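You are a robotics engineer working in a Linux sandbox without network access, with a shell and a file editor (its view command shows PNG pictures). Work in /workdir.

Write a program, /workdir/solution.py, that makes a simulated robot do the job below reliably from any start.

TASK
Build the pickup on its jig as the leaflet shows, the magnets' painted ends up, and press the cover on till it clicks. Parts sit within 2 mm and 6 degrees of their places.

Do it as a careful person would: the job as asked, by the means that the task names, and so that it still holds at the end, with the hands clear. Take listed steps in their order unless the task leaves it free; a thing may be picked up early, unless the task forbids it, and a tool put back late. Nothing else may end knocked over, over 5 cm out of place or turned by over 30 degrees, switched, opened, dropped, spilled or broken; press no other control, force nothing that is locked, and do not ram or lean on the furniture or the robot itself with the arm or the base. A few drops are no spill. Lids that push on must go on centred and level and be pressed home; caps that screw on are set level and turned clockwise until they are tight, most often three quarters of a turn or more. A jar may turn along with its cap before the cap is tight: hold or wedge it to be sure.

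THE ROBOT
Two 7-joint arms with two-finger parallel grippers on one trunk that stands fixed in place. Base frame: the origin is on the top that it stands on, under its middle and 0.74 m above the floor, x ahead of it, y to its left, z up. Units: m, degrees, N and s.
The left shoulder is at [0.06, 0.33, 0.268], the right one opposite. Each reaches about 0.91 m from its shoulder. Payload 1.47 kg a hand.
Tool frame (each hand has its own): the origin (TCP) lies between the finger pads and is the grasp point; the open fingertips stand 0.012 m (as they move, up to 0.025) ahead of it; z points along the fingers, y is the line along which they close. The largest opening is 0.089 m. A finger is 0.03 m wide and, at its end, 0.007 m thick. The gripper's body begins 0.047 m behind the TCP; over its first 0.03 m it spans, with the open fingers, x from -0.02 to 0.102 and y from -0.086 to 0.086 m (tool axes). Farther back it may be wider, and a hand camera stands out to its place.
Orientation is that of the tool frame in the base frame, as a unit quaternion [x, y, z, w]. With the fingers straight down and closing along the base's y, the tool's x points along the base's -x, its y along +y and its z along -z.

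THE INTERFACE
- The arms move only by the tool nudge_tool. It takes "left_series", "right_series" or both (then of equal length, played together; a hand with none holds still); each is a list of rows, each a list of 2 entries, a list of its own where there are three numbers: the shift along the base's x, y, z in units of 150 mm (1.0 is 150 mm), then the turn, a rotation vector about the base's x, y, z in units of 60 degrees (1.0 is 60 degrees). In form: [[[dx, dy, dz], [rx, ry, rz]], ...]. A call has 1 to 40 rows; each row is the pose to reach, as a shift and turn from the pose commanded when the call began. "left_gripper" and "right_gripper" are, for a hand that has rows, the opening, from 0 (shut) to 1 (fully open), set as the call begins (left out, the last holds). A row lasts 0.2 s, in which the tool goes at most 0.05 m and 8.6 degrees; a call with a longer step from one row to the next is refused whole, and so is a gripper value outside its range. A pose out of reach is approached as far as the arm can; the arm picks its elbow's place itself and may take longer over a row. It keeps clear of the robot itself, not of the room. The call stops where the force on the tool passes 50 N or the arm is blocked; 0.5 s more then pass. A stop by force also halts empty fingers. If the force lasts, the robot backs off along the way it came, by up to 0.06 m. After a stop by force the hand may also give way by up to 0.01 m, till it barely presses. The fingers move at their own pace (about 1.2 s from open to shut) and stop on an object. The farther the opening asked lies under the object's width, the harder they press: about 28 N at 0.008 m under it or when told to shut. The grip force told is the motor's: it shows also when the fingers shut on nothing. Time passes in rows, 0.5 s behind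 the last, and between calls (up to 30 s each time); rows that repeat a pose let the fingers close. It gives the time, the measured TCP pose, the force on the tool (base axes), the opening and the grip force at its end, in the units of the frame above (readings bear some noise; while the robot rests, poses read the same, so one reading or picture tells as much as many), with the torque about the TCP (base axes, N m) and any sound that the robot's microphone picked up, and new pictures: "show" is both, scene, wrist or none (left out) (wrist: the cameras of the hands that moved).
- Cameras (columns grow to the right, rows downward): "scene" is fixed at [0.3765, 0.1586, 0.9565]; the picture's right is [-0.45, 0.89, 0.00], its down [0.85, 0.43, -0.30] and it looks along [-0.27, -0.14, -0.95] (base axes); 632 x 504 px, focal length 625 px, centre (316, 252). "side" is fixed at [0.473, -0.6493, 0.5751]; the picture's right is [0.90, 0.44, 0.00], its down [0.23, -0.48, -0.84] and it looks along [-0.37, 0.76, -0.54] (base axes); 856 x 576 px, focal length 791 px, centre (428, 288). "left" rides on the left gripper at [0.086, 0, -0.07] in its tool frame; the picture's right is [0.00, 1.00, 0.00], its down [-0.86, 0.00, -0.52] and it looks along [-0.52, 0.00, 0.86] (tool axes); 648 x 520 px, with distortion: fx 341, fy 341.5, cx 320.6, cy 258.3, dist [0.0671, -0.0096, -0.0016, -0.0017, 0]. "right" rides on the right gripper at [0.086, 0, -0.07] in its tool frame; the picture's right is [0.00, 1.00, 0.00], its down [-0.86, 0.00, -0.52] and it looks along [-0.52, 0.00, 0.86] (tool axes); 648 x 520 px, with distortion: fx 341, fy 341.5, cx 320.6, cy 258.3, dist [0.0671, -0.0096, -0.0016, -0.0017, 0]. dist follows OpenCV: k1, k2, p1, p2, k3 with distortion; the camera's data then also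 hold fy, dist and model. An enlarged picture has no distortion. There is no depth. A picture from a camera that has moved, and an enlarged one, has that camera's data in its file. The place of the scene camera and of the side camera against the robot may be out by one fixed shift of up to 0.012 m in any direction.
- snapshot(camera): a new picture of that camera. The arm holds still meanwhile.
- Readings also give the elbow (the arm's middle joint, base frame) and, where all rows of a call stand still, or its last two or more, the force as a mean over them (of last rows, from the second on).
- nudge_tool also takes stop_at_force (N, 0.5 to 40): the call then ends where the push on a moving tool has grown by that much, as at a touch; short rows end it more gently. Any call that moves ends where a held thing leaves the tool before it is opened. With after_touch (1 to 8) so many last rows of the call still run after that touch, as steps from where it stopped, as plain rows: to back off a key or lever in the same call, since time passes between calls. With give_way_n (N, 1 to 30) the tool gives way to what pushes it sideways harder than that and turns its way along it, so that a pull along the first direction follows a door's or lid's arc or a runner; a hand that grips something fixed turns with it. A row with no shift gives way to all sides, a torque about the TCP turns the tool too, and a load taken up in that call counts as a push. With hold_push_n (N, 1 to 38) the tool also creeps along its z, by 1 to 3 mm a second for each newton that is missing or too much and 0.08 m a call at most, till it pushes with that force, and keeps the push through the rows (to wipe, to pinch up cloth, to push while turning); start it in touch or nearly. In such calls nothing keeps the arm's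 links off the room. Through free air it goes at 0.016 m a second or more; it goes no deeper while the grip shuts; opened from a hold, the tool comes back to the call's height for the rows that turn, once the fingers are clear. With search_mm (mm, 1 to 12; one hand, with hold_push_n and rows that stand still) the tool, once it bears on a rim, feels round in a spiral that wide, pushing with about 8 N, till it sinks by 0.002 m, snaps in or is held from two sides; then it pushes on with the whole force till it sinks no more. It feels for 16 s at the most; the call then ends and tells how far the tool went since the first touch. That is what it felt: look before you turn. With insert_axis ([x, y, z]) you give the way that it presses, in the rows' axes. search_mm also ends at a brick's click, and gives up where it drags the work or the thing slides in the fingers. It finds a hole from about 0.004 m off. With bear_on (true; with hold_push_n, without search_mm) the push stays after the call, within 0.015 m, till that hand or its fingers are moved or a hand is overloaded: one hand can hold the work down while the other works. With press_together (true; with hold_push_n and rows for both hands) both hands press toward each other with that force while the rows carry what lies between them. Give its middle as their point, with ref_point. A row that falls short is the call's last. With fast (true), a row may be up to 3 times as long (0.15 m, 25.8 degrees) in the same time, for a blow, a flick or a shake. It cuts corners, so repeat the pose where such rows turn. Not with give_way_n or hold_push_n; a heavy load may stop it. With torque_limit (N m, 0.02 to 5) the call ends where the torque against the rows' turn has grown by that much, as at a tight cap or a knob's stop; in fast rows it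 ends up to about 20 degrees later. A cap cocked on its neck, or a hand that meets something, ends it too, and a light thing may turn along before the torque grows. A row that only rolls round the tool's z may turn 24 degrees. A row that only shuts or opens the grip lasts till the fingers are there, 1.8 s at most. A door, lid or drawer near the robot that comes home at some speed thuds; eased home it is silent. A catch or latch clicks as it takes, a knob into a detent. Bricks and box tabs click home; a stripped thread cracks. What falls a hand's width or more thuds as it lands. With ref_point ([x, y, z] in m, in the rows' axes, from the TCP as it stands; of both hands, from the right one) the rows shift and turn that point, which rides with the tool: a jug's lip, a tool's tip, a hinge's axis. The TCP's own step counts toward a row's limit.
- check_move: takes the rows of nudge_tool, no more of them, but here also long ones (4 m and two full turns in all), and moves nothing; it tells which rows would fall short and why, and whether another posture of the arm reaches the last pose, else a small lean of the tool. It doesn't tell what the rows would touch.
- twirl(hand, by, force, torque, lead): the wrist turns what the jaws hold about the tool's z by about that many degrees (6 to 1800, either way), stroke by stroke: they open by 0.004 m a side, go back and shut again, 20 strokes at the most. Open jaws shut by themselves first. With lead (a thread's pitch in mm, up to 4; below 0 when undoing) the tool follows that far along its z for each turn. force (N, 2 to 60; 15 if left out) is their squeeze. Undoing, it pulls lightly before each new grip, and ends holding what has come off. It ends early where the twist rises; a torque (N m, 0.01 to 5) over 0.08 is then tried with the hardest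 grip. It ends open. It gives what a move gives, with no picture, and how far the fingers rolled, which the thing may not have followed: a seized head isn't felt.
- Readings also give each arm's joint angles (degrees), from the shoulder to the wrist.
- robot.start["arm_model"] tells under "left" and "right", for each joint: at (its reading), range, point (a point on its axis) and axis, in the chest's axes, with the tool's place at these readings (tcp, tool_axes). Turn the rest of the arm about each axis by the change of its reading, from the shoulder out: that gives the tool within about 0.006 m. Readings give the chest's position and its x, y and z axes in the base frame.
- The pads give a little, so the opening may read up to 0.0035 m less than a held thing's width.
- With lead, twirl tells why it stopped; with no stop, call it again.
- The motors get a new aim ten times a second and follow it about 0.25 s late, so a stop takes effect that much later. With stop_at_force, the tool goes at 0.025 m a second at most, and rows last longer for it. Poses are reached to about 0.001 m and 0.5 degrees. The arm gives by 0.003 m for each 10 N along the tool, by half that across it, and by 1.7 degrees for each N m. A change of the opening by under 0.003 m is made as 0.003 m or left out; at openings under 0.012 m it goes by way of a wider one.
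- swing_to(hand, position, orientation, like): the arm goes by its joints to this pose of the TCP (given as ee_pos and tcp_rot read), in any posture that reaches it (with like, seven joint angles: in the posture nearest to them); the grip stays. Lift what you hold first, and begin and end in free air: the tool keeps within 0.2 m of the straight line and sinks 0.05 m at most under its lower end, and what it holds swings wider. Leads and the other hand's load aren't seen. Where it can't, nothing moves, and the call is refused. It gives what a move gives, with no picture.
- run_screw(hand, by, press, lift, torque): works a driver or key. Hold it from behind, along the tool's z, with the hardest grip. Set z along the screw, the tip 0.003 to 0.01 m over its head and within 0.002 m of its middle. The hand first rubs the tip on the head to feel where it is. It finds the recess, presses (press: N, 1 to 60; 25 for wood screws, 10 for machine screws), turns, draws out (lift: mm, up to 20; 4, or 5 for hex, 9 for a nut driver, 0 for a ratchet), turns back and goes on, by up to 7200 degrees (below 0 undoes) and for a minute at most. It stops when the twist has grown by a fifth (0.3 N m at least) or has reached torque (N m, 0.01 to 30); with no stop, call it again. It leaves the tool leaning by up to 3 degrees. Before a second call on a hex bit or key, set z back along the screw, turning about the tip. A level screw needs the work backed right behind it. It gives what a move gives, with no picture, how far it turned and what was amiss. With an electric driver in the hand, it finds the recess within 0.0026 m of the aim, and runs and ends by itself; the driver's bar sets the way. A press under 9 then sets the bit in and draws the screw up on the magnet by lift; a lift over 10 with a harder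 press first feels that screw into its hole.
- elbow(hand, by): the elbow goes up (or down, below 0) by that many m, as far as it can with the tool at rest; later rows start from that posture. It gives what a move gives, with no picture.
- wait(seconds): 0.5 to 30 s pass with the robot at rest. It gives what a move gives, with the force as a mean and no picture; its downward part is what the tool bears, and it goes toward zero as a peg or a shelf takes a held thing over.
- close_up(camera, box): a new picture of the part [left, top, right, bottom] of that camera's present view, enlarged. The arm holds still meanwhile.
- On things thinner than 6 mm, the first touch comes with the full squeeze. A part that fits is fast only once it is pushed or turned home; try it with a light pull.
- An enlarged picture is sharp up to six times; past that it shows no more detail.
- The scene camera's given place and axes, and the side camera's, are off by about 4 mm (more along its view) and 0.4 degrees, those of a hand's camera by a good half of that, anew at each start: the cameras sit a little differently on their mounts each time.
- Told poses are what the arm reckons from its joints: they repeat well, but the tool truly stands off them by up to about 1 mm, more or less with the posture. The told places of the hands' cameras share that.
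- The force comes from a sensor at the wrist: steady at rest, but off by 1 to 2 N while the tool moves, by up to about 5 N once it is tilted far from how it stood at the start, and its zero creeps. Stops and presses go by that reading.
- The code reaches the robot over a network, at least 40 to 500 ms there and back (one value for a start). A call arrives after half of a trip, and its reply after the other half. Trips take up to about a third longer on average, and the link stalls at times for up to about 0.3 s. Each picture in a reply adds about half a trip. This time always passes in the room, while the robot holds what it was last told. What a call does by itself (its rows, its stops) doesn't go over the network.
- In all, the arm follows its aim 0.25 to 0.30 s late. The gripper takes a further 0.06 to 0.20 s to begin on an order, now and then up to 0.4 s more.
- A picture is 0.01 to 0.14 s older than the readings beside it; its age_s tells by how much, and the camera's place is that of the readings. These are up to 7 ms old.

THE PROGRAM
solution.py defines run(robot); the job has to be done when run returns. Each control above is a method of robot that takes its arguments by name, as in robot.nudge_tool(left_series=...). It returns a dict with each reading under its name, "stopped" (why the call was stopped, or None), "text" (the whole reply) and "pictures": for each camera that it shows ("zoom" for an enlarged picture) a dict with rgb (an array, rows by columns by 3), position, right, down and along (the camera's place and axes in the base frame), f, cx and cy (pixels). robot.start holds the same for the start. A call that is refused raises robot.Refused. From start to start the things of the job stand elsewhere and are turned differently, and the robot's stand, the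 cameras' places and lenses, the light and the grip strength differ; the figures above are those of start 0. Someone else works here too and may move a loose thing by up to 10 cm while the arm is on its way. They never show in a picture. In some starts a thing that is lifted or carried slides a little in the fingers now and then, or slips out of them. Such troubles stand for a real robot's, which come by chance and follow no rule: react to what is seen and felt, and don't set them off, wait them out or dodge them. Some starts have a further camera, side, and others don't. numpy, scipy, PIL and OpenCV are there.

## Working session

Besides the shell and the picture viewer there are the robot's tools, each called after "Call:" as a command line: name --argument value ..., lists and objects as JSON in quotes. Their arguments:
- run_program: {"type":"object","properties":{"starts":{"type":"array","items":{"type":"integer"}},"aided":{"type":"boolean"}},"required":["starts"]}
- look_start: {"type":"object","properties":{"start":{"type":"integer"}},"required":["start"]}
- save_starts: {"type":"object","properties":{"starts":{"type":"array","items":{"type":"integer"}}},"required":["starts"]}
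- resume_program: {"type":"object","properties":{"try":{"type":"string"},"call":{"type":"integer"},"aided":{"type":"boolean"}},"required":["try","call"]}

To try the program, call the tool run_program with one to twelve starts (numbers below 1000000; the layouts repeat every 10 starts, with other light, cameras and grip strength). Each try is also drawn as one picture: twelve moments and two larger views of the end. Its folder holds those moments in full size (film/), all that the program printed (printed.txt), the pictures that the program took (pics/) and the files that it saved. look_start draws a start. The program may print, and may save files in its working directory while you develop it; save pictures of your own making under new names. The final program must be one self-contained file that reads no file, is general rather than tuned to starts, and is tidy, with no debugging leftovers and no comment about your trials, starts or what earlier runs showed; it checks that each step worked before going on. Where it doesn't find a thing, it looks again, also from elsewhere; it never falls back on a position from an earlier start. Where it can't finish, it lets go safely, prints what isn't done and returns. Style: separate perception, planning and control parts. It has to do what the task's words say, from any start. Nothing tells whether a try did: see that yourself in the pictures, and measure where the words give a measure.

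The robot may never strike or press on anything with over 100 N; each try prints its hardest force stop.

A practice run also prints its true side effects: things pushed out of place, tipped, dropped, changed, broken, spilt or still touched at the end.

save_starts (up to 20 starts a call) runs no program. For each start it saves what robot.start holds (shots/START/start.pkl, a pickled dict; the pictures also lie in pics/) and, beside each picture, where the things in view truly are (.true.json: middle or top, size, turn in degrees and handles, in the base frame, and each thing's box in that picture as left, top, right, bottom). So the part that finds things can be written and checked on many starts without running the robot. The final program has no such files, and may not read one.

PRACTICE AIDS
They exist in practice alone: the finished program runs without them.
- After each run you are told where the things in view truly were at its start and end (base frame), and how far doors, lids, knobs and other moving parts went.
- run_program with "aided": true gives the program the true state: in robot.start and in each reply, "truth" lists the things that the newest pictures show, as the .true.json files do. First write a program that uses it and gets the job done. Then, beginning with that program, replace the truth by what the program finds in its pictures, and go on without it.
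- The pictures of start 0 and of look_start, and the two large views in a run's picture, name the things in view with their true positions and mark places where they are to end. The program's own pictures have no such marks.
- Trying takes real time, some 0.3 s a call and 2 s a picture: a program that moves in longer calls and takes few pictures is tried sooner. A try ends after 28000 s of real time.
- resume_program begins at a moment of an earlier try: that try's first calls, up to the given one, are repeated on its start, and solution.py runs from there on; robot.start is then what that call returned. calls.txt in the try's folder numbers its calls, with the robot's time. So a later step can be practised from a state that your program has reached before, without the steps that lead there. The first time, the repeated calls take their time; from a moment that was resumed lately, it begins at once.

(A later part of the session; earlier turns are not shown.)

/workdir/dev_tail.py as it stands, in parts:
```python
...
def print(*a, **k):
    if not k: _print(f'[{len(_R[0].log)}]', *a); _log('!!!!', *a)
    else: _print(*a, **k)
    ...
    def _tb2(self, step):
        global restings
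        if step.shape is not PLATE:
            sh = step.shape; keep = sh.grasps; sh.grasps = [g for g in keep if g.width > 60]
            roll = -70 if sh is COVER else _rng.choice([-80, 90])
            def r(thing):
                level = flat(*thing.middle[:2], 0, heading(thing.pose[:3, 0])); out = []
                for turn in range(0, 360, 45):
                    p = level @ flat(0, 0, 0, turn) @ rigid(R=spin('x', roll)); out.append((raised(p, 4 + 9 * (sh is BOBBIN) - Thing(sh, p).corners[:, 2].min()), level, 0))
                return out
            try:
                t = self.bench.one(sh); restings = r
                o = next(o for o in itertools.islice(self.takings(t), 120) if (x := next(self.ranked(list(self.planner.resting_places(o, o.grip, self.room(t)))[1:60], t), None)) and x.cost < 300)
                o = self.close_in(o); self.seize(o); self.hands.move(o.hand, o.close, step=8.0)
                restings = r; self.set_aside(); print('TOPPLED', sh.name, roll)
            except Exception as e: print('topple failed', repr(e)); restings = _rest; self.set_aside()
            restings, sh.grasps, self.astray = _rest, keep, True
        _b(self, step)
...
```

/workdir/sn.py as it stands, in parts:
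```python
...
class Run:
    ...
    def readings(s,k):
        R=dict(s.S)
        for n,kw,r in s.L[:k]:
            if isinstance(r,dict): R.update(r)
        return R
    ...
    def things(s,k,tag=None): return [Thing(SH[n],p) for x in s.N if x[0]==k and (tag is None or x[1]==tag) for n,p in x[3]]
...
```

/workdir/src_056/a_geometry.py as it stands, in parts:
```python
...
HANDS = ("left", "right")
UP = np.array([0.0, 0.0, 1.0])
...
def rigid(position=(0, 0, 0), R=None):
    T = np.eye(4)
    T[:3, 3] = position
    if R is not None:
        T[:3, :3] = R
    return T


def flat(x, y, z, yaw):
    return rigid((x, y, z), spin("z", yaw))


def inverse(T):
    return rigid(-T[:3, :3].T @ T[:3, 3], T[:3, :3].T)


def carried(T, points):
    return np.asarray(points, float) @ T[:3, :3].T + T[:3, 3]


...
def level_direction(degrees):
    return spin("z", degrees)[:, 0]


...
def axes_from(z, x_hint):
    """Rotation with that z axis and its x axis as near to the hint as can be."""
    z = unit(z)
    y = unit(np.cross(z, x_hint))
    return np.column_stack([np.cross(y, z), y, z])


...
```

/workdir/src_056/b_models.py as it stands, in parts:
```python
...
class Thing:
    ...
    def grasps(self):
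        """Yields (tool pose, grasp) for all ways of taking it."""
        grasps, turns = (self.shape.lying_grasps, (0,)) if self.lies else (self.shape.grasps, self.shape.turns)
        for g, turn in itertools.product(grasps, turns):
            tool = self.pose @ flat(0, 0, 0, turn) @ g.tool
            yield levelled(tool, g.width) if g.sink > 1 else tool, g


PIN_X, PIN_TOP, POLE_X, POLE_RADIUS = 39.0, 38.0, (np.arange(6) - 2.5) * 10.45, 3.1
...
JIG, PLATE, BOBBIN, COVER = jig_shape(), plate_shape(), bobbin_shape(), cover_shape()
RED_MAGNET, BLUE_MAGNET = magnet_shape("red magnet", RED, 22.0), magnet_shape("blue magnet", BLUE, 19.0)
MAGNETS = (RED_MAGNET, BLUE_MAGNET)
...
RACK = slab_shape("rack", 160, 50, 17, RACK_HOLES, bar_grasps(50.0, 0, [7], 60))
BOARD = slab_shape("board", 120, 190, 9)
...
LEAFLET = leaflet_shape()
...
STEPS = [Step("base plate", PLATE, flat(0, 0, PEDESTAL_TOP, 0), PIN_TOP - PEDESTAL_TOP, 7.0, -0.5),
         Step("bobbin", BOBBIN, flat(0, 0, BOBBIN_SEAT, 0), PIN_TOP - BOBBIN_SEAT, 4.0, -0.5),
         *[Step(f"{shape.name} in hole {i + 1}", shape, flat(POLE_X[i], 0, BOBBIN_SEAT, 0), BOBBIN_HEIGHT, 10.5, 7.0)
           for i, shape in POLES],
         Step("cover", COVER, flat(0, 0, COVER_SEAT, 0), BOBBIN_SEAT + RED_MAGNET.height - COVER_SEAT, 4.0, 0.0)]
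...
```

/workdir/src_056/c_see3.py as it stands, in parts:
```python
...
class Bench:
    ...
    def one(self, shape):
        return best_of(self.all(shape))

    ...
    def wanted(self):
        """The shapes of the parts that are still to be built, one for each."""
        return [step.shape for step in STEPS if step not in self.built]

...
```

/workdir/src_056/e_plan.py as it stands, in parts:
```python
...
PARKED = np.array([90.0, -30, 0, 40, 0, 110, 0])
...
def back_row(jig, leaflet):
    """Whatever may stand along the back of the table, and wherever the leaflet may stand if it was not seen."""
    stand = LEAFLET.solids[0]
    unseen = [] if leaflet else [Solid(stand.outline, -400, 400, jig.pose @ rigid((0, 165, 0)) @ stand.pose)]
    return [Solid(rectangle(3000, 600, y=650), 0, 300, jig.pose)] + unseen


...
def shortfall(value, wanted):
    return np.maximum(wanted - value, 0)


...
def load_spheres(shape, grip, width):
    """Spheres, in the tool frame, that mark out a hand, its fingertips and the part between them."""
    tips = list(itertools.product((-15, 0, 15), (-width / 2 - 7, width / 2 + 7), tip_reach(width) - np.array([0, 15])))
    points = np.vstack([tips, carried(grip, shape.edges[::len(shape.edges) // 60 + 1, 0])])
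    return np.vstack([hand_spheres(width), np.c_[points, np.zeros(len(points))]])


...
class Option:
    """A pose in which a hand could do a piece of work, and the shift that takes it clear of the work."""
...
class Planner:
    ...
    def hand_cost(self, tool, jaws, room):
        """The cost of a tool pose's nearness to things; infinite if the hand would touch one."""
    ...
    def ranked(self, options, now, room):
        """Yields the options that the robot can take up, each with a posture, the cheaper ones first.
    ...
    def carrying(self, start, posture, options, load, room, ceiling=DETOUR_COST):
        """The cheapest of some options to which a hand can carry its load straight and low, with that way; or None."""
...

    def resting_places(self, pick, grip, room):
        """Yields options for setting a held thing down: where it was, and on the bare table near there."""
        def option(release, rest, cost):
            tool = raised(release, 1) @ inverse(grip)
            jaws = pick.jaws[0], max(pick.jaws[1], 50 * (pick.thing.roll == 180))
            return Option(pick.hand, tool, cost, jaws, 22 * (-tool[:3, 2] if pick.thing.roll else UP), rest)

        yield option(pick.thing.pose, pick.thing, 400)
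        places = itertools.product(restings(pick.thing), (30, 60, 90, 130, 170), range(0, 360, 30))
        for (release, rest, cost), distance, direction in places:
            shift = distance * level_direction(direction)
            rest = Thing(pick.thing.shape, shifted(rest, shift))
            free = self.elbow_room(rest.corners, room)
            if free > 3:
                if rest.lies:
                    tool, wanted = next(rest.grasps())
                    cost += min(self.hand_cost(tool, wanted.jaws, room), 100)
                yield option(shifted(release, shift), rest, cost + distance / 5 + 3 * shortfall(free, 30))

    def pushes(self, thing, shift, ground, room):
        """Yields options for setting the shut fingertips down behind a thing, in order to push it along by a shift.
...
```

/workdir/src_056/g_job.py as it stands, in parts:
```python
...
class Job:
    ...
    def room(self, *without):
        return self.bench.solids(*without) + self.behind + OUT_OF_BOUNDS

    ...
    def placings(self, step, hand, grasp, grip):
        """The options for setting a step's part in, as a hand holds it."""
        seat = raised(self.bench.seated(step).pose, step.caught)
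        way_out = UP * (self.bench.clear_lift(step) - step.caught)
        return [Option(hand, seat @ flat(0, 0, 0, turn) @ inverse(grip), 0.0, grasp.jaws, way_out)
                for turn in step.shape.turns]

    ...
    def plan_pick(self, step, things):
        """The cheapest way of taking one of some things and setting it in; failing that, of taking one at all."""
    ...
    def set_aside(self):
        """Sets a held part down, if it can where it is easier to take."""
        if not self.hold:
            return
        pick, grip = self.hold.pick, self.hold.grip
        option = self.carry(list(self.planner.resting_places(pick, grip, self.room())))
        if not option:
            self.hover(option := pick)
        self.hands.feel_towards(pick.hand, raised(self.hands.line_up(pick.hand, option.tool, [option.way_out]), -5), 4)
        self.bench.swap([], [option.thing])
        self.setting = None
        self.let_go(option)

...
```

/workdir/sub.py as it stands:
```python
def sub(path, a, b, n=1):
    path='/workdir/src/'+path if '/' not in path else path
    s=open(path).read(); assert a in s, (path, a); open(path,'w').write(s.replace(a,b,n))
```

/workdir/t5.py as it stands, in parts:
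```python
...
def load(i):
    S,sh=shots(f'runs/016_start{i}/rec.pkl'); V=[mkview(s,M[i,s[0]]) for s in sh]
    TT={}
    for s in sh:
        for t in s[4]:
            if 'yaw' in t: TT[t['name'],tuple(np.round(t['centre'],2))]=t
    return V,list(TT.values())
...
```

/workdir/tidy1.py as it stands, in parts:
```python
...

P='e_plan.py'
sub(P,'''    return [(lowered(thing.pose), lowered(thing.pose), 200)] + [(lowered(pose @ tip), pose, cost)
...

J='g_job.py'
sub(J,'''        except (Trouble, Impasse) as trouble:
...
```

View /workdir/wood.png

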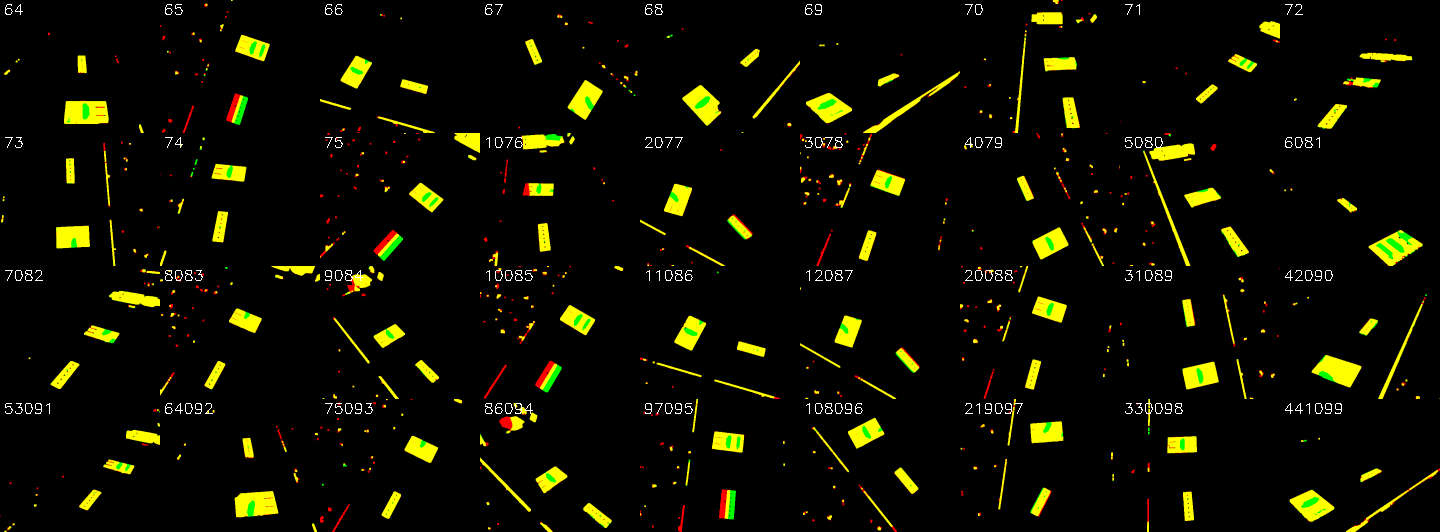

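```bash
cd /workdir && python3 - <<'EOF'
import cv2,numpy as np
ims=[]
for k in (251,256,259,274,278,282,323,326,329,341,369,382):
    im=cv2.resize(cv2.imread(f'/workdir/runs/060_start64092/pics/{k}_zoom.png'),(360,289),interpolation=cv2.INTER_AREA); cv2.putText(im,str(k),(5,22),0,0.8,(0,255,255),2); ims.append(im)
cv2.imwrite('sheet.png',np.vstack([np.hstack(ims[i:i+4]) for i in range(0,12,4)]))
EOF
```

```text
(no output)
```

View /workdir/sheet.png

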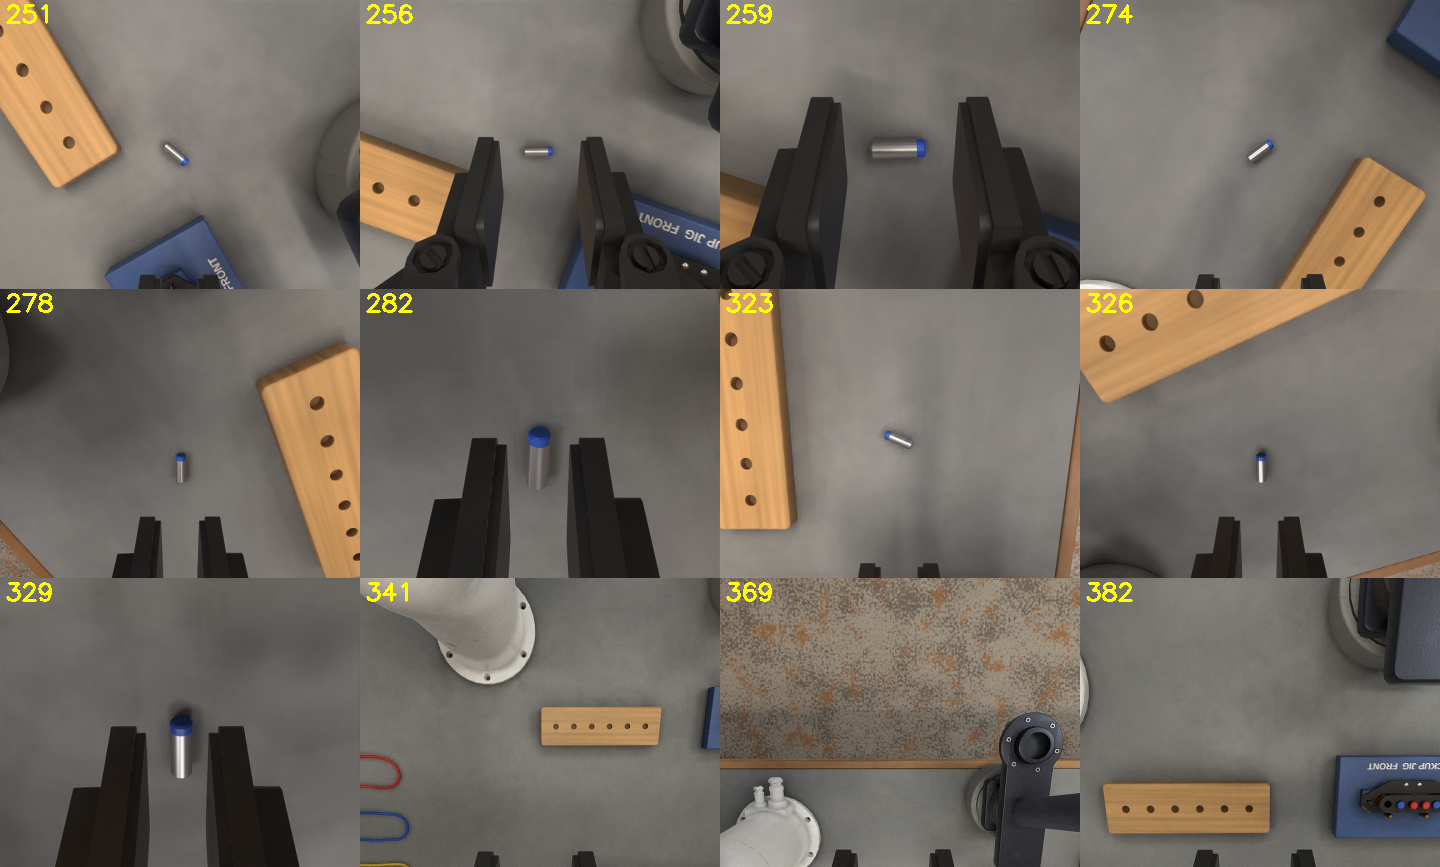

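```bash
cd /workdir && ls shots | tr '\n' ' '; ls shots/2 shots/2/pics; python3 - <<'EOF'
import json,glob
for s in (2,0):
    for p in glob.glob(f'/workdir/shots/{s}/pics/*scene*.true.json'):
        for t in json.load(open(p))[:30] if isinstance(json.load(open(p)),list) else json.load(open(p))['things']:
            if any(k in t['name'] for k in ('jig','rack','board','cover','leaflet','table','bench')): print(s,{k:v for k,v in t.items() if k not in('box','handles')})
EOF
nproc; sed -n 1,39p src/d_arm.py
```

```text
0 1 10 11 12 13 14 15 16 17 18 19 2 3 4 5 6 7 8 9 shots/2:
pics
start.pkl

shots/2/pics:
000_left.json
000_left.png
000_left.true.json
000_right.json
000_right.png
000_right.true.json
000_scene.json
000_scene.png
000_scene.true.json
000_side.json
000_side.png
000_side.true.json
2 {'name': 'pickup cover', 'centre': [0.299, 0.155, 0.013], 'size': [0.088, 0.02, 0.014], 'yaw': -163.0, 'tilt': 9, 'foot_top_z': [0.0, 0.027]}
2 {'name': 'pickup leaflet', 'centre': [0.501, -0.013, 0.133], 'size': [0.42, 0.193, 0.265], 'yaw': -95.0, 'tilt': 0, 'foot_top_z': [0.0, 0.265]}
2 {'name': 'magnet rack', 'centre': [0.177, -0.18, 0.009], 'size': [0.16, 0.05, 0.017], 'yaw': -90.0, 'tilt': 0, 'foot_top_z': [0.0, 0.017]}
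2 {'name': 'pickup parts board', 'centre': [0.187, 0.197, 0.009], 'size': [0.12, 0.19, 0.017], 'yaw': -90.0, 'tilt': 0, 'foot_top_z': [0.0, 0.017]}
2 {'name': 'pickup jig', 'centre': [0.167, 0.03, 0.019], 'size': [0.13, 0.08, 0.038], 'yaw': -90.0, 'tilt': 0, 'foot_top_z': [0.0, 0.038]}
0 {'name': 'pickup cover', 'centre': [0.023, -0.14, 0.013], 'size': [0.088, 0.02, 0.014], 'yaw': -77.0, 'tilt': 25, 'foot_top_z': [-0.002, 0.029]}
0 {'name': 'pickup parts board', 'centre': [0.125, -0.178, 0.009], 'size': [0.12, 0.19, 0.017], 'yaw': 92.0, 'tilt': 0, 'foot_top_z': [0.0, 0.017]}
0 {'name': 'pickup jig', 'centre': [0.133, -0.03, 0.019], 'size': [0.13, 0.08, 0.038], 'yaw': 90.0, 'tilt': 0, 'foot_top_z': [0.0, 0.038]}
0 {'name': 'magnet rack', 'centre': [0.123, 0.18, 0.009], 'size': [0.16, 0.05, 0.017], 'yaw': 90.0, 'tilt': 0, 'foot_top_z': [0.0, 0.017]}
2


# ======================================================================================
# Planning: the robot's shape and reach
# ======================================================================================

def beads(start, end, radius, spacing=28.0):
    """Spheres (x, y, z, radius) strung from one point to another."""
    count = int(np.ceil(np.linalg.norm(np.subtract(end, start)) / spacing)) + 1
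    return np.c_[np.linspace(start, end, count), np.full(count, float(radius))]


@cache
def hand_spheres(opening):
    """The gripper without its fingertips, with the camera, in the tool frame."""
    w = opening / 2
    parts = [beads((0, 0, -150), (0, 0, -120), 40), beads((40, 0, -112), (88, 0, -82), 11, 15),
             beads((99, -4, -78), (99, 4, -78), 21), beads((-42, -13, -107), (-42, 13, -107), 17),
             beads((-42, -13, -92), (-42, 13, -92), 17)]
    for s in (-1, 1):
        parts += [beads((0, 20 * s, -110), (0, 26 * s, -72), 31),
                  beads((0, 48 * s, -66), (0, (w + 24) * s, tip_reach(opening) - 58), 17, 18),
                  beads((0, (w + 9) * s, tip_reach(opening) - 42), (0, (w + 4) * s, tip_reach(opening) - 28), 12, 14)]
    return np.vstack(parts)


@cache
def guard_spheres(opening):
    """The room that the robot's control keeps between a hand and the arms' columns, in the tool frame."""
    jaws = [[(0, s * (42.6 + 0.3 * opening), -47, 36.5), (0, s * (0.45 * opening - 2.6), 9.7, 43.8)] for s in (-1, 1)]
    return np.array([(97, 0, -75, 32), (-28, 0, -87, 52), *jaws[0], *jaws[1]])


LOAD_SPHERE = np.array([0.0, 0, 10, 45])


class Arm:
    """Kinematics of one arm. Postures are arrays of seven joint angles, singly or in stacks."""
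```

View /workdir/runs/060_start42090/film/11_483s.png

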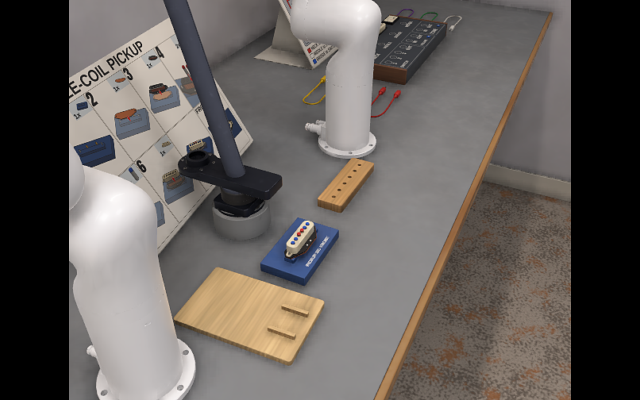

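```bash
cd /workdir && cat > restlab.py <<'EOF'
import pickle, json, glob, time, sys
exec(''.join(open(p).read() for p in sorted(glob.glob(sys.argv[1] + '/*.py'))))
np.set_printoptions(precision=0, suppress=True)
def make(s):
    class R: start = pickle.load(open(f'shots/{s}/start.pkl', 'rb')); Refused = Exception
    job = Job(R); seen = {}
    for k in (s, s + 10):
        for p in glob.glob(f'shots/{k}/pics/*.true.json'):
            j = json.load(open(p))
            for t in j if isinstance(j, list) else j['things']: seen[t['name']] = t
    def at(name): t = seen[name]; return flat(t['centre'][0] * 1e3, t['centre'][1] * 1e3, 0, t['yaw'])
    job.bench.things = [Thing(JIG, at('pickup jig')), Thing(RACK, at('magnet rack')), Thing(BOARD, at('pickup parts board')), Thing(COVER, at('pickup cover'))]
    if 'pickup leaflet' in seen: job.bench.things.append(Thing(LEAFLET, at('pickup leaflet') @ rigid((0, -96, 0))))
    job.behind = back_row(job.bench.one(JIG), job.bench.one(LEAFLET))
    for h in HANDS: job.hands.readings[h + '_joint angles'] = PARKED.copy()
    return job
def lying(x, y, yaw):
    axis = level_direction(yaw)
    return Thing(BLUE_MAGNET, rigid(np.array([x, y, POLE_RADIUS]) - 9.5 * axis, axes_from(axis, -UP)))
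if __name__ == '__main__' and len(sys.argv) < 3:
    job = make(2); job.bench.built = STEPS[:7]; step = STEPS[7]
    for x, y in ((90, -130), (115, -70), (170, -65), (230, -70), (240, -130), (270, -30), (250, 60)):
        out = []; t0 = time.time()
        for yaw in range(0, 360, 45):
            m = lying(x, y, yaw); o = job.plan_pick(step, [m]); out.append(f'{o.cost:5.0f}{o.hand[0]}' if o else '  none')
        print((x, y), *out, f'{(time.time() - t0) / 8:.1f}s')
EOF
python3 restlab.py src
```

```text
Still running in the background as job /tmp/bash_jobs.1000/48265e157bc6 (pid 16894).
```

```bash
cat /tmp/bash_jobs.1000/48265e157bc6/stdout /tmp/bash_jobs.1000/48265e157bc6/stderr | tail; uptime; ps aux --sort=-%cpu | head -4 | cut -c1-150
```

```text
 02:01:26 up 21:00,  0 users,  load average: 1.01, 0.99, 1.35
USER       PID %CPU %MEM    VSZ   RSS TTY      STAT START   TIME COMMAND
root      3327  0.6  0.0      0     0 ?        I    Dec25   7:03 [kdamond.0]
```

```bash
kill -- -$(cat /tmp/bash_jobs.1000/48265e157bc6/pid); cd /workdir && cat > restlab2.py <<'EOF'
import sys; sys.argv = ['', 'src', 'x']
exec(open('restlab.py').read())
def onward(job, step, rest):
    tool, g = next(rest.grasps())
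    takings = job.ranked([Option(h, tool, g.cost, g.jaws, rest.way_out, rest, g) for h in HANDS])
    best = (np.inf, '-')
    for o in takings:
        load = load_spheres(step.shape, o.grip, g.width)
        low = job.planner.carrying(o.close, o.posture, job.placings(step, o.hand, g, o.grip), load, job.room())
        if low: best = min(best, (o.cost + low.cost, o.hand[0]))
    return best
job = make(2); job.bench.built = STEPS[:7]; step = STEPS[7]
for x, y in ((90, -130), (170, -65), (240, -130), (270, -30)):
    out = []; t0 = time.time()
    for yaw in range(0, 360, 45):
        c, h = onward(job, step, lying(x, y, yaw)); out.append(f'{c:5.0f}{h}')
    print((x, y), *out, f'{(time.time() - t0) / 8:.1f}s', flush=True)
EOF
timeout 150 python3 restlab2.py
```

```text
(90, -130)   inf-   inf-   inf-   inf-   inf-   inf-   inf-   inf- 4.0s
(170, -65)   inf-   inf-   inf-   inf-   inf-   inf-   inf-   inf- 3.2s
(240, -130)   inf-   inf-   inf-   inf-   inf-   inf-   inf-   inf- 5.0sbash: kill: (-16894) - No such process
```

```bash
cat /tmp/bash_jobs.1000/48265e157bc6/stdout; cd /workdir; for r in 056_start66 059_start1076 059_start11086 060_start108096 056_start67 059_start2077 059_start7082 060_start219097; do echo "$r: $(awk '{printf "%s", ($4=="check_move"?"K":substr($4,1,1))}' runs/$r/calls.txt | cut -c70-330)"; done
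```

```text
(90, -130)   251l   251l  1051l  1046l   251l   247l   273l   248l 11.0s
(115, -70)   285l   338l  1087l  1087l  1085l   322l   286l   276l 8.6s
(170, -65)   258l   365l   354l  1052l   296l   281l   272l   274l 9.4s
(230, -70)   248l   249l   264l   263l   275l   248l   250l   248l 11.9s
(240, -130)   248l   249l   250l   262l   256l   259l   248l   247l 10.6s
(270, -30)   249l   249l   250l   253l   249l   248l   248l   248l 12.2s
(250, 60)   250l   256l   253l   260l   256l   253l   249l   249l 10.5s
056_start66: sssncnncnnnnKncncnnnnncnssssssncnncnnnnKncncnnnnncnssncnncnnnnKncncnnnnncnssncnncnnnnKncncnnnnncnsncnncnnnnKncncnnnnncnsncnncnnnnKncncnnnnncnssncnncnnnnKncncnnnnncnsnnnnnnnsncsncnncnnnnKncncnnnnncnnnnnnnssss
059_start1076: nssssssncnncnnnnKncncnnnnncnsssssncnncnnnnKncncnnnnncnssncnncnnnnKncncnnnnncnsncnncnnnnKncncnnnnncnsncnncnnnnKncncnnnnncnsncnncnnnnKncncnnnnncnnnnncnsncnncnnnnKncncnnnnncnnnnnnnss
059_start11086: nnncnssssssncnncnnnnKncncnnnnncnsssssncnncnnnnKncncnnnnncnssncnncnnnnKncncnnnnncnsncnncnnnnKncncnnnnncnsncnncnnnnKncncnnnnncnsncnncnnnnKncncnnnnncnsnnnnnnnsncsncnncnnnnKncncnnnnncnnnnnnnsss
060_start108096: cnssssssncnncnnnnKncncnnnnncnsssssncnncnnnnKncncnnnnnnncnssncnncnnnnKncncnnnnncnsncnncnnnnKncncnnnnncnsncnncnnnnKncncnnnnncnsncnncnnnnKncncnnnnncnnnnnncnsncnncnnnnKncncnnnnncnnnnnnnss
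056_start67: cnssssssncnncnnnnKncncnnnnncnsncnncnnnnKncncnnnnncnsncnncnnnnKncncnnnnncnsncnncnnnnKncncnnnnncnsncnncnnnnKncncnnnnncnscsssncnncnnnnKnnnnnnscssssncnncnsssssscsssscscssscssncnncnnnnKnsssncncnnnnnncnsssssssncnncnnnnKncncnnnnncnnnnnnnss
059_start2077: cnssssssncnncnnnnKncncnnnnncnsncnncnnnnKncncnnnnnnncnsncnncnnnnKncncnnnnncnsncnncnnnnKncncnnnnncnsncnncnnnnKncncnnnnncnscsssncnncnnnnnnscssssncnncnnnnKKncncnnnnncnssssssssncnncnnnnKncncnnnnncnnnnnnnss
059_start7082: ncnssssssncnncnnnnKncncnnnnncnsncnncnnnnKncncnnnnncnssncnncnnnnKnnssssscsssscscssncnncnnnnKncncnnnnncnsncnncnnnnKncncnnnnncnsncnncnnnnKncncnnnnncnssssncnncnnnnKnncncnnnnncnnnnncnsssssssncnncnnnnKncncnnnnncnsnnnnnnnsss
060_start219097: cnssssssncnncnnnnKnnsssssscsssscscssncnncnnnnKncncnnnnncnsssncnncnnnnKncncnnnnncnssncnncnnnnKncncnnnnncnsncnncnnnnKncncnnnnncnsncnncnnnnKncncnnnnncnscssncnncnnnnnnscsncnncnnnnKnssncncnnnnncnsssssssncnncnnnnKncncnnnnncnnnnnnnss
```

```bash
cd /workdir && python3 - <<'EOF'
from sub import sub
sub('e_plan.py','''    def resting_places(self, pick, grip, room):
        """Yields options for setting a held thing down: where it was, and on the bare table near there."""
''','''    def resting_places(self, pick, grip, room, jig):
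        """Yields options for setting a held thing down: where it was, and on the bare table near there.

        A magnet can roll, so it is kept back from the table's edge, which the jig's front faces.
        """
''')
sub('e_plan.py','''                    cost += min(self.hand_cost(tool, wanted.jaws, room), 100)
''','''                    cost += min(self.hand_cost(tool, wanted.jaws, room), 100)
                if rest.shape in MAGNETS:
                    cost += 0.6 * shortfall(carried(inverse(jig.pose), rest.middle)[1], 0)
''')
sub('g_job.py','self.planner.resting_places(pick, grip, self.room())','self.planner.resting_places(pick, grip, self.room(), self.bench.one(JIG))')
EOF
sed -i 's/resting_places(o, o.grip, self.room(t))/resting_places(o, o.grip, self.room(t), self.bench.one(JIG))/' dev_tail.py; sh mk.sh 0 built7; cat lg.sh
```

```text
#!/bin/bash
# lg.sh run from to [regex to drop]
awk -v a=$2 -v b=$3 '/^\[/{split(substr($0,2),w," "); n=w[1]+0} n>=a&&n<=b' runs/$1/log.txt | grep -v -E "picture|route|${4:-zzzz}" | sed -E 's/ +/ /g; s/\[ /[/g; s/ \]/]/g; s/ \([0-9.]+s\)//; s/stopped in row/st/; s/the force on the tool changed by as much as was asked.*/touch/' | cut -c1-190
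```

Call:
resume_program --try "060_start64092" --call 216 --aided false

```text
start 64092: the program ran to its end; ended at 1002 s after 247 calls; force stops 0; side effects: none; picture: runs/061_start64092/film.png
truly, at the start (base frame, m): copper base plate middle [0.124, 0.197, 0.018], turned -90.0 degrees; wound bobbin middle [0.213, 0.226, 0.017], turned 74.0 degrees; blue-tipped pole magnet middle [0.109, -0.151, 0.01], turned 13.0 degrees; blue-tipped pole magnet middle [0.212, -0.156, 0.01], turned -39.0 degrees; red-tipped pole magnet middle [0.136, -0.121, 0.011], turned -144.0 degrees; red-tipped pole magnet middle [0.206, -0.209, 0.011], turned -61.0 degrees; blue-tipped pole magnet middle [0.177, -0.168, 0.02], turned 90.0 degrees; blue-tipped pole magnet middle [0.14, -0.169, 0.01], turned 1.0 degrees; pickup cover middle [0.299, 0.155, 0.013], turned -163.0 degrees; pickup leaflet middle [0.501, -0.013, 0.133], turned -95.0 degrees; yellow patch lead middle [0.403, -0.516, 0.003]; pickup parts board middle [0.187, 0.197, 0.009], turned -90.0 degrees; magnet rack middle [0.177, -0.18, 0.009], turned -90.0 degrees; pickup jig middle [0.167, 0.03, 0.019], turned -90.0 degrees; blue patch lead middle [0.321, -0.516, 0.003]; yellow plug middle [0.423, -0.6, 0.006], turned 65.0 degrees
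truly, at the end (base frame, m): copper base plate middle [0.163, 0.03, 0.028], turned -90.0 degrees; wound bobbin middle [0.162, 0.031, 0.037], turned -90.0 degrees; blue-tipped pole magnet middle [0.166, 0.005, 0.039], turned 137.0 degrees; blue-tipped pole magnet middle [0.166, 0.056, 0.039], turned -45.0 degrees; red-tipped pole magnet middle [0.167, 0.036, 0.04], turned -158.0 degrees; red-tipped pole magnet middle [0.167, 0.025, 0.04], turned -20.0 degrees; blue-tipped pole magnet middle [0.167, 0.046, 0.039], turned 90.0 degrees; blue-tipped pole magnet middle [0.167, 0.015, 0.039], turned 96.0 degrees; pickup cover middle [0.299, 0.155, 0.013], turned -163.0 degrees
[52] blue magnet in hole 6: it had to be set down for another grasp
[86] blue magnet in hole 6: it had to be set down for another grasp
[137] blue magnet in hole 6: it had to be set down for another grasp
[168] blue magnet in hole 6: it had to be set down for another grasp
[193] blue magnet in hole 6: it had to be set down for another grasp
[212] blue magnet in hole 6: it had to be set down for another grasp
[244] real 1184 cpu 342 sim 1002.0
```

```bash
cd /workdir && md5sum final_056.py solution.py && diff -r src src_056; wc -l final_056.py; cat lg.sh; ls runs | tail -5
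```

```text
cafd863208c7d682c103526247a6cf75  final_056.py
bb07d8d681ff06f3db4972cbc1298702  solution.py
diff -r src/e_plan.py src_056/e_plan.py
332,336c332,333
<     def resting_places(self, pick, grip, room, jig):
<         """Yields options for setting a held thing down: where it was, and on the bare table near there.
< 
<         A magnet can roll, so it is kept back from the table's edge, which the jig's front faces.
<         """
---
>     def resting_places(self, pick, grip, room):
>         """Yields options for setting a held thing down: where it was, and on the bare table near there."""
352,353d348
<                 if rest.shape in MAGNETS:
<                     cost += 0.6 * shortfall(carried(inverse(jig.pose), rest.middle)[1], 0)
diff -r src/g_job.py src_056/g_job.py
382c382
<         option = self.carry(list(self.planner.resting_places(pick, grip, self.room(), self.bench.one(JIG))))
---
>         option = self.carry(list(self.planner.resting_places(pick, grip, self.room())))
2427 final_056.py
#!/bin/bash
# lg.sh run from to [regex to drop]
awk -v a=$2 -v b=$3 '/^\[/{split(substr($0,2),w," "); n=w[1]+0} n>=a&&n<=b' runs/$1/log.txt | grep -v -E "picture|route|${4:-zzzz}" | sed -E 's/ +/ /g; s/\[ /[/g; s/ \]/]/g; s/ \([0-9.]+s\)//; s/stopped in row/st/; s/the force on the tool changed by as much as was asked.*/touch/' | cut -c1-190
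060_start64092
060_start75093
060_start86094
060_start97095
061_start64092
```

```bash
cd /workdir && cp final_056.py solution.py && md5sum solution.py && ./lg.sh 061_start64092 0 100 | head -130
```

```text
cafd863208c7d682c103526247a6cf75  solution.py
[1 351] nudge l [177.6 57.3 379.5] w 12.8 F [-0.4 0.5 -0.2] [66 -34 1 123 0 91 66] 
[2 352] nudge r [59.8 -195.6 841.3] w 26.1 F [0.1 0.1 -0.8] [88 -30 -1 41 2 109 -1] 
[3 354] swing l [116.8 47.9 652.3] w 12.8 F [-0.7 0.2 0.2] [78 -32 0 81 0 101 33] dq 0 
[4 355] swing l [59.8 196.4 841.5] w 12.8 F [-0.6 0.4 -0.3] [88 -30 -1 39 2 110 -1] dq 2 
[5 358] swing r [140.9 -144.7 633.3] w 26.1 F [0.3 0.1 -0.2] [14 -44 16 80 13 117 74] dq 1 
[6 360] swing r [242.9 -259.4 388.8] w 26.1 F [-0.1 -0.1 -0.2] [-57 -58 34 119 22 125 150] dq 0 
[7 361] nudge r [243. -259.4 388.9] w 40.0 F [-0.2 -0.1 -0.2] [-57 -58 34 119 22 125 150] 
[8 361] true_mount [-0.5 1.9 -1. -0. -0.2 0.2]
[10 364] swing r [138. -145.1 634.6] w 40.0 F [-0.1 0.1 -0.6] [17 -44 17 80 11 117 75] dq 0 
[11 367] swing r [60.5 -195.5 841.3] w 40.0 F [0.3 0. -0.5] [87 -29 -1 39 3 111 -1] dq 3 
[12 369] swing l [118.4 -1.5 646.] w 12.8 F [-0.6 0.4 0.1] [53 -21 14 70 10 106 -66] dq 0 
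[13 371] swing l [242.9 0.4 388.5] w 12.8 F [0.2 -0.1 -0.1] [19 -13 28 102 18 101 -132] dq 0 
[14 372] nudge l [242.8 0.3 388.4] w 40.0 F [0.1 -0.1 0.] [19 -13 28 102 18 100 -132] 
[15 372] true_mount [-0. 0.5 0.8 -0.1 -0.1 0.]
[17 380] swing l [242.8 259.6 389.2] w 40.0 F [0. -0.1 -0.4] [-57 -58 34 119 22 125 150] dq 0 
[19 386] swing l [312.8 202.9 394.] w 40.0 F [-0.2 0.2 -0.1] [-23 -43 34 118 13 101 96] dq 0 
[20 387] swing l [325.8 30.3 389.4] w 40.0 F [-0.9 0.6 0.2] [11 -28 33 116 4 76 42] dq 0 
[21 387] look_behind_jig [<leafle [403.1 -8.4 0.3] y-95 t0.1 s0.70/0.92>]
[21 387] review 
 <jig [168.8 30. 2.2] y-90 t0.1 s0.66/1.00>
 <board [188.1 196.1 0.] y90 t0.0 s0.83/1.00>
 <base p [169. 39.3 46.6] y-90 t10.1 s0.90/0.51>
 <cover [300.3 154. 6.6] y17 t9.0 s0.93/0.99>
 <blue m [167.6 54.8 29.6] y-90 t0.0 s0.71/1.00>
[21 387] review 
 <jig [168.7 30.2 0.] y-90 t0.1 s0.76/0.74>
 <rack [178.6 -180.4 0.] y90 t0.0 s1.00/0.83>
 <board [188.7 197.3 -0.] y90 t0.1 s0.96/0.69>
 <bobbin [167.7 29.2 31.1] y-90 t20.6 s0.68/1.00>
 <base p [169.5 27.2 50.5] y-90 t21.2 s0.92/1.00>
 <cover [300.6 155.1 7.2] y17 t8.7 s0.94/1.00>
 <red ma [168. 35.4 27.4] y-90 t0.0 s0.84/1.00>
 <red ma [167.8 25. 27.4] y-90 t0.0 s0.92/1.00>
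 <blue m [129.4 -87.8 3.1] y112 t90.0 s0.67/1.00>
 <blue m [167.9 14.5 27.4] y-90 t0.0 s0.99/1.00>
 <blue m [168. 56.1 27.4] y-90 t0.0 s0.90/1.00>
 <blue m [168.2 45.8 27.4] y-90 t0.0 s0.89/1.00>
[21 387] review 
 <rack [177.4 -176.7 0.] y90 t0.0 s1.00/1.00>
 <blue m [126.7 -84.7 3.1] y120 t90.0 s0.78/1.00>
[22 420] swing l [137. 2.7 673.9] w 40.0 F [-1.1 0.5 0.1] [49 -30 17 78 3 93 21] dq 1 
[23 421] swing l [60.8 196.1 841.3] w 40.0 F [-0.7 0.1 -0.3] [88 -30 -1 41 2 110 -1] dq 2 
[24 424] swing r [207.8 -150.1 634.6] w 40.0 F [0.1 0.1 -0.4] [63 -35 -8 81 1 111 -76] dq 1 
[25 426] swing r [241.7 -261.4 387.8] w 40.0 F [0.1 0. -0.4] [42 -42 -16 123 -2 112 -149] dq 1 
[27 428] swing r [205.8 -147.7 633.5] w 40.0 F [0.2 0.1 -0.5] [64 -36 -7 81 0 111 -76] dq 2 
[28 431] swing r [60. -195.6 841.2] w 40.0 F [0.4 0.4 -0.5] [87 -30 -1 41 3 110 -1] dq 3 
[29 433] swing l [90.4 24.9 654.] w 40.0 F [-0.7 0.3 0.2] [89 -29 1 80 -7 99 45] dq 2 
[30 435] swing l [116.8 1. 389.2] w 40.0 F [-0.9 0.7 0.4] [82 -28 7 118 -13 89 89] dq 4 
[32 437] swing l [117.4 260.4 389.3] w 40.0 F [-0.8 0.5 0.1] [101 -75 1 136 -17 120 93] dq 4 
[33 437] review 
 <jig [165.3 31. 2.4] y-90 t0.1 s0.67/1.00>
 <board [184.1 196.4 0.] y90 t0.0 s0.95/1.00>
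 <cover [295.8 154.6 6.8] y17 t9.2 s0.98/0.97>
[33 437] review 
 <jig [165.1 31.2 -0.] y-90 t0.1 s0.84/0.69>
 <rack [175.5 -179.3 0.] y90 t0.0 s1.00/0.84>
 <board [184.7 198.5 0.] y90 t0.0 s0.95/0.64>
 <cover [296.7 156.3 6.6] y17 t8.7 s0.97/0.99>
 <blue m [125.7 -87.2 3.1] y115 t90.0 s0.81/1.00>
[33 437] review 
 <rack [174.6 -178.7 -0.] y90 t0.0 s1.00/1.00>
 <blue m [123.5 -86.9 3.1] y108 t90.0 s0.86/1.00>
[33 437] plan_pick <opt left c1086 [119.3 -76.6 29.3] lean28 yaw-68 g66 [83 19 -5 111 6 79 8]>
[34 458] swing l [75.9 38.2 343.4] w 40.0 F [-0.6 0.2 0.] [100 -29 -6 124 -8 94 119] dq 6 
[35 459] swing l [88.5 -131.7 141.8] w 40.0 F [-0.5 0.7 -0.7] [107 16 -18 112 -4 68 150] dq 3 
[36 459] review 
 <rack [176.7 -180.3 -0.] y90 t0.1 s0.99/0.61>
 <blue m [124.9 -89. 3.1] y-70 t90.0 s0.95/1.00>
[36 459] look_closer None
[36 459] plan_pick <opt left c1084 [121.2 -78.5 29.3] lean28 yaw-71 g66 [79 19 0 110 4 79 7]>
[36 459] clear_beside False
[36 459] slide_rack False
[37 472] swing l [120.6 -77.9 120.5] w 40.0 F [-0.1 0.2 -0.5] [78 19 2 110 4 79 7] dq 2 
[38 473] nudge l [121.7 -78.4 120.6] w 12.8 F [0. 0.5 -0.7] [78 19 2 110 4 79 7] 
[39 473] review 
 <jig [167. 32.5 0.] y-90 t0.0 s0.70/0.73>
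 <board [186.1 202. 0.] y89 t0.0 s0.90/0.48>
 <blue m [125.2 -88.7 3.1] y125 t90.0 s0.73/1.00>
[39 473] follow_up <opt left c1084 [121.5 -78.2 29.3] lean28 yaw-71 g66 [79 19 0 110 4 79 7]>
[40 476] nudge l [121.7 -78.4 120.6] w 12.8 F [0. 0.4 -0.7] [78 19 2 110 4 79 7] 
[41 477] nudge l [121.6 -77.6 63.9] w 12.8 F [0.2 0.4 -0.6] [77 24 2 112 4 71 7] 
[42 477] measure <blue m [125. -87.1 3.1] y-66 t90.0 s0.50/1.00>
[42 477] follow_up <opt left c1084 [121.1 -76.7 29.3] lean28 yaw-70 g66 [79 19 0 110 4 79 7]>
[43 478] nudge l [120.6 -76.2 59.] w 12.8 F [0. 0.2 -0.6] [77 24 2 113 4 70 7] 
[44 482] nudge l [121.2 -76.7 29.1] w 12.8 F [0. 0.4 0.1] [77 28 2 113 4 66 7] stop_at_force=4 st 17 (left hand): touch
[45 484] nudge l [121.2 -76.7 29.] w 6.1 F [0. 0.2 -0.4] [77 28 2 113 4 66 7] 
[46 486] nudge l [120.8 -76.6 63.5] w 6.1 F [0.1 0.5 -0.2] [76 24 3 113 3 71 8] 
[46 486] carry None
[48 490] nudge l [251.2 -76.1 54.6] w 6.1 F [-0.4 0.3 -0.9] [67 31 -2 103 -1 74 -4] 
[48 490] glide None 10 drift [-1 0 1 0 -1 0 0]
[48 490] carry <opt left c26 [251.1 -76.7 30.] lean28 yaw-70 g0 [67 31 -2 103 -1 74 -4]>
[49 490] nudge l [251.2 -76.5 51.5] w 6.1 F [0.2 0.3 -0.5] [67 32 -1 103 -1 74 -4] 
[50 494] nudge l [251.3 -76.4 28.9] w 6.1 F [-0.3 0.6 0.2] [67 34 -1 103 -1 71 -4] stop_at_force=4 st 14 (left hand): touch
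[51 495] nudge l [251.4 -76.5 29.] w 12.8 F [0.2 0.2 0.2] [67 34 -1 103 -1 71 -4] 
[52 496] nudge l [250.5 -76.4 53.3] w 12.8 F [0.2 0.2 -0.3] [67 32 -1 103 -2 74 -4] 
[52 496] set_aside None
[52 496] !!!! blue magnet in hole 6: it had to be set down for another grasp
[52 496] plan_pick <opt left c249 [245.7 -61.8 25.2] lean0 yaw110 g0 [135 6 -71 134 8 45 168]>
[53 509] nudge l [250.8 -76.9 118.8] w 12.8 F [0. 0.2 -0.7] [66 26 0 100 -2 82 -4] 
[54 512] swing l [197.7 -109.2 142.2] w 12.8 F [-0.7 0.5 0.1] [78 8 0 122 -18 56 120] dq 0 
[55 512] review 
 <blue m [255. -88.8 3.1] y-69 t90.0 s0.96/1.00>
[55 512] look_closer None
[55 512] plan_pick <opt left c246 [246. -63.3 25.2] lean0 yaw110 g0 [133 6 -68 133 8 45 168]>
[55 512] clear_beside False
[55 512] slide_rack False
[56 535] swing l [245.9 -63.2 120.4] w 12.8 F [-0.9 0.2 0.] [137 8 -73 133 11 45 166] dq 5 
[57 536] nudge l [246.4 -63.2 120.4] w 12.8 F [-0.7 0.2 -0.2] [137 8 -73 133 11 45 166] 
[58 536] review 
 <rack [176.7 -180.3 -0.] y90 t0.1 s0.99/0.61>
 <blue m [256.1 -89.5 3.1] y-71 t90.0 s0.94/1.00>
[58 536] follow_up <opt left c246 [246.9 -64.1 25.2] lean0 yaw110 g0 [132 7 -68 133 9 45 168]>
[59 538] nudge l [247.3 -64.3 120.5] w 12.8 F [-0.3 0.4 -0.4] [136 9 -72 133 12 45 165] 
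[60 539] nudge l [247.1 -63.8 58.3] w 12.8 F [-0.6 0.5 0.1] [123 20 -58 134 28 38 154] 
[61 539] measure <blue m [256. -89.3 3.1] y-69 t90.0 s0.92/1.00>
[61 539] follow_up <opt left c246 [246.7 -63.9 25.2] lean0 yaw110 g0 [132 7 -68 133 9 45 168]>
[62 540] nudge l [247.4 -64.2 53.6] w 12.8 F [-0.8 0.2 0.] [122 21 -57 134 30 38 153] 
[63 544] nudge l [246.1 -64.2 25.1] w 12.8 F [-1.2 0.3 0.5] [117 25 -50 134 36 34 149] stop_at_force=4 st 16 (left hand): touch
[64 545] nudge l [246.1 -64.1 25.] w 6.1 F [-0.5 0. -0.2] [117 25 -50 134 36 34 149] 
[65 547] nudge l [246.6 -64.2 59.1] w 6.1 F [-0.6 0.1 -0.2] [123 20 -57 134 28 38 154] 
[66 550] nudge l [247.1 -63.9 120.6] w 6.1 F [-0.8 0. -0.2] [135 8 -71 133 10 45 167] 
[66 550] explore None
[66 550] explore None
[67 550] REFUSED swing_to it found no way there; nothing moved
[67 550] explore 10
[68 561] swing l [307. -197.4 401.] w 6.1 F [-0.5 0.1 -0.3] [101 6 -48 93 33 66 156] dq 4 
[69 562] swing l [105.4 -70.6 243.1] w 6.1 F [0.5 -0.3 -0.8] [107 10 -35 104 19 96 160] dq 5 
[70 564] swing l [34.5 112.7 248.5] w 6.1 F [0.5 0. -1.6] [116 15 -28 115 7 126 162] dq 1 
[71 564] REFUSED swing_to it found no way there; nothing moved
[71 564] explore 5
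```

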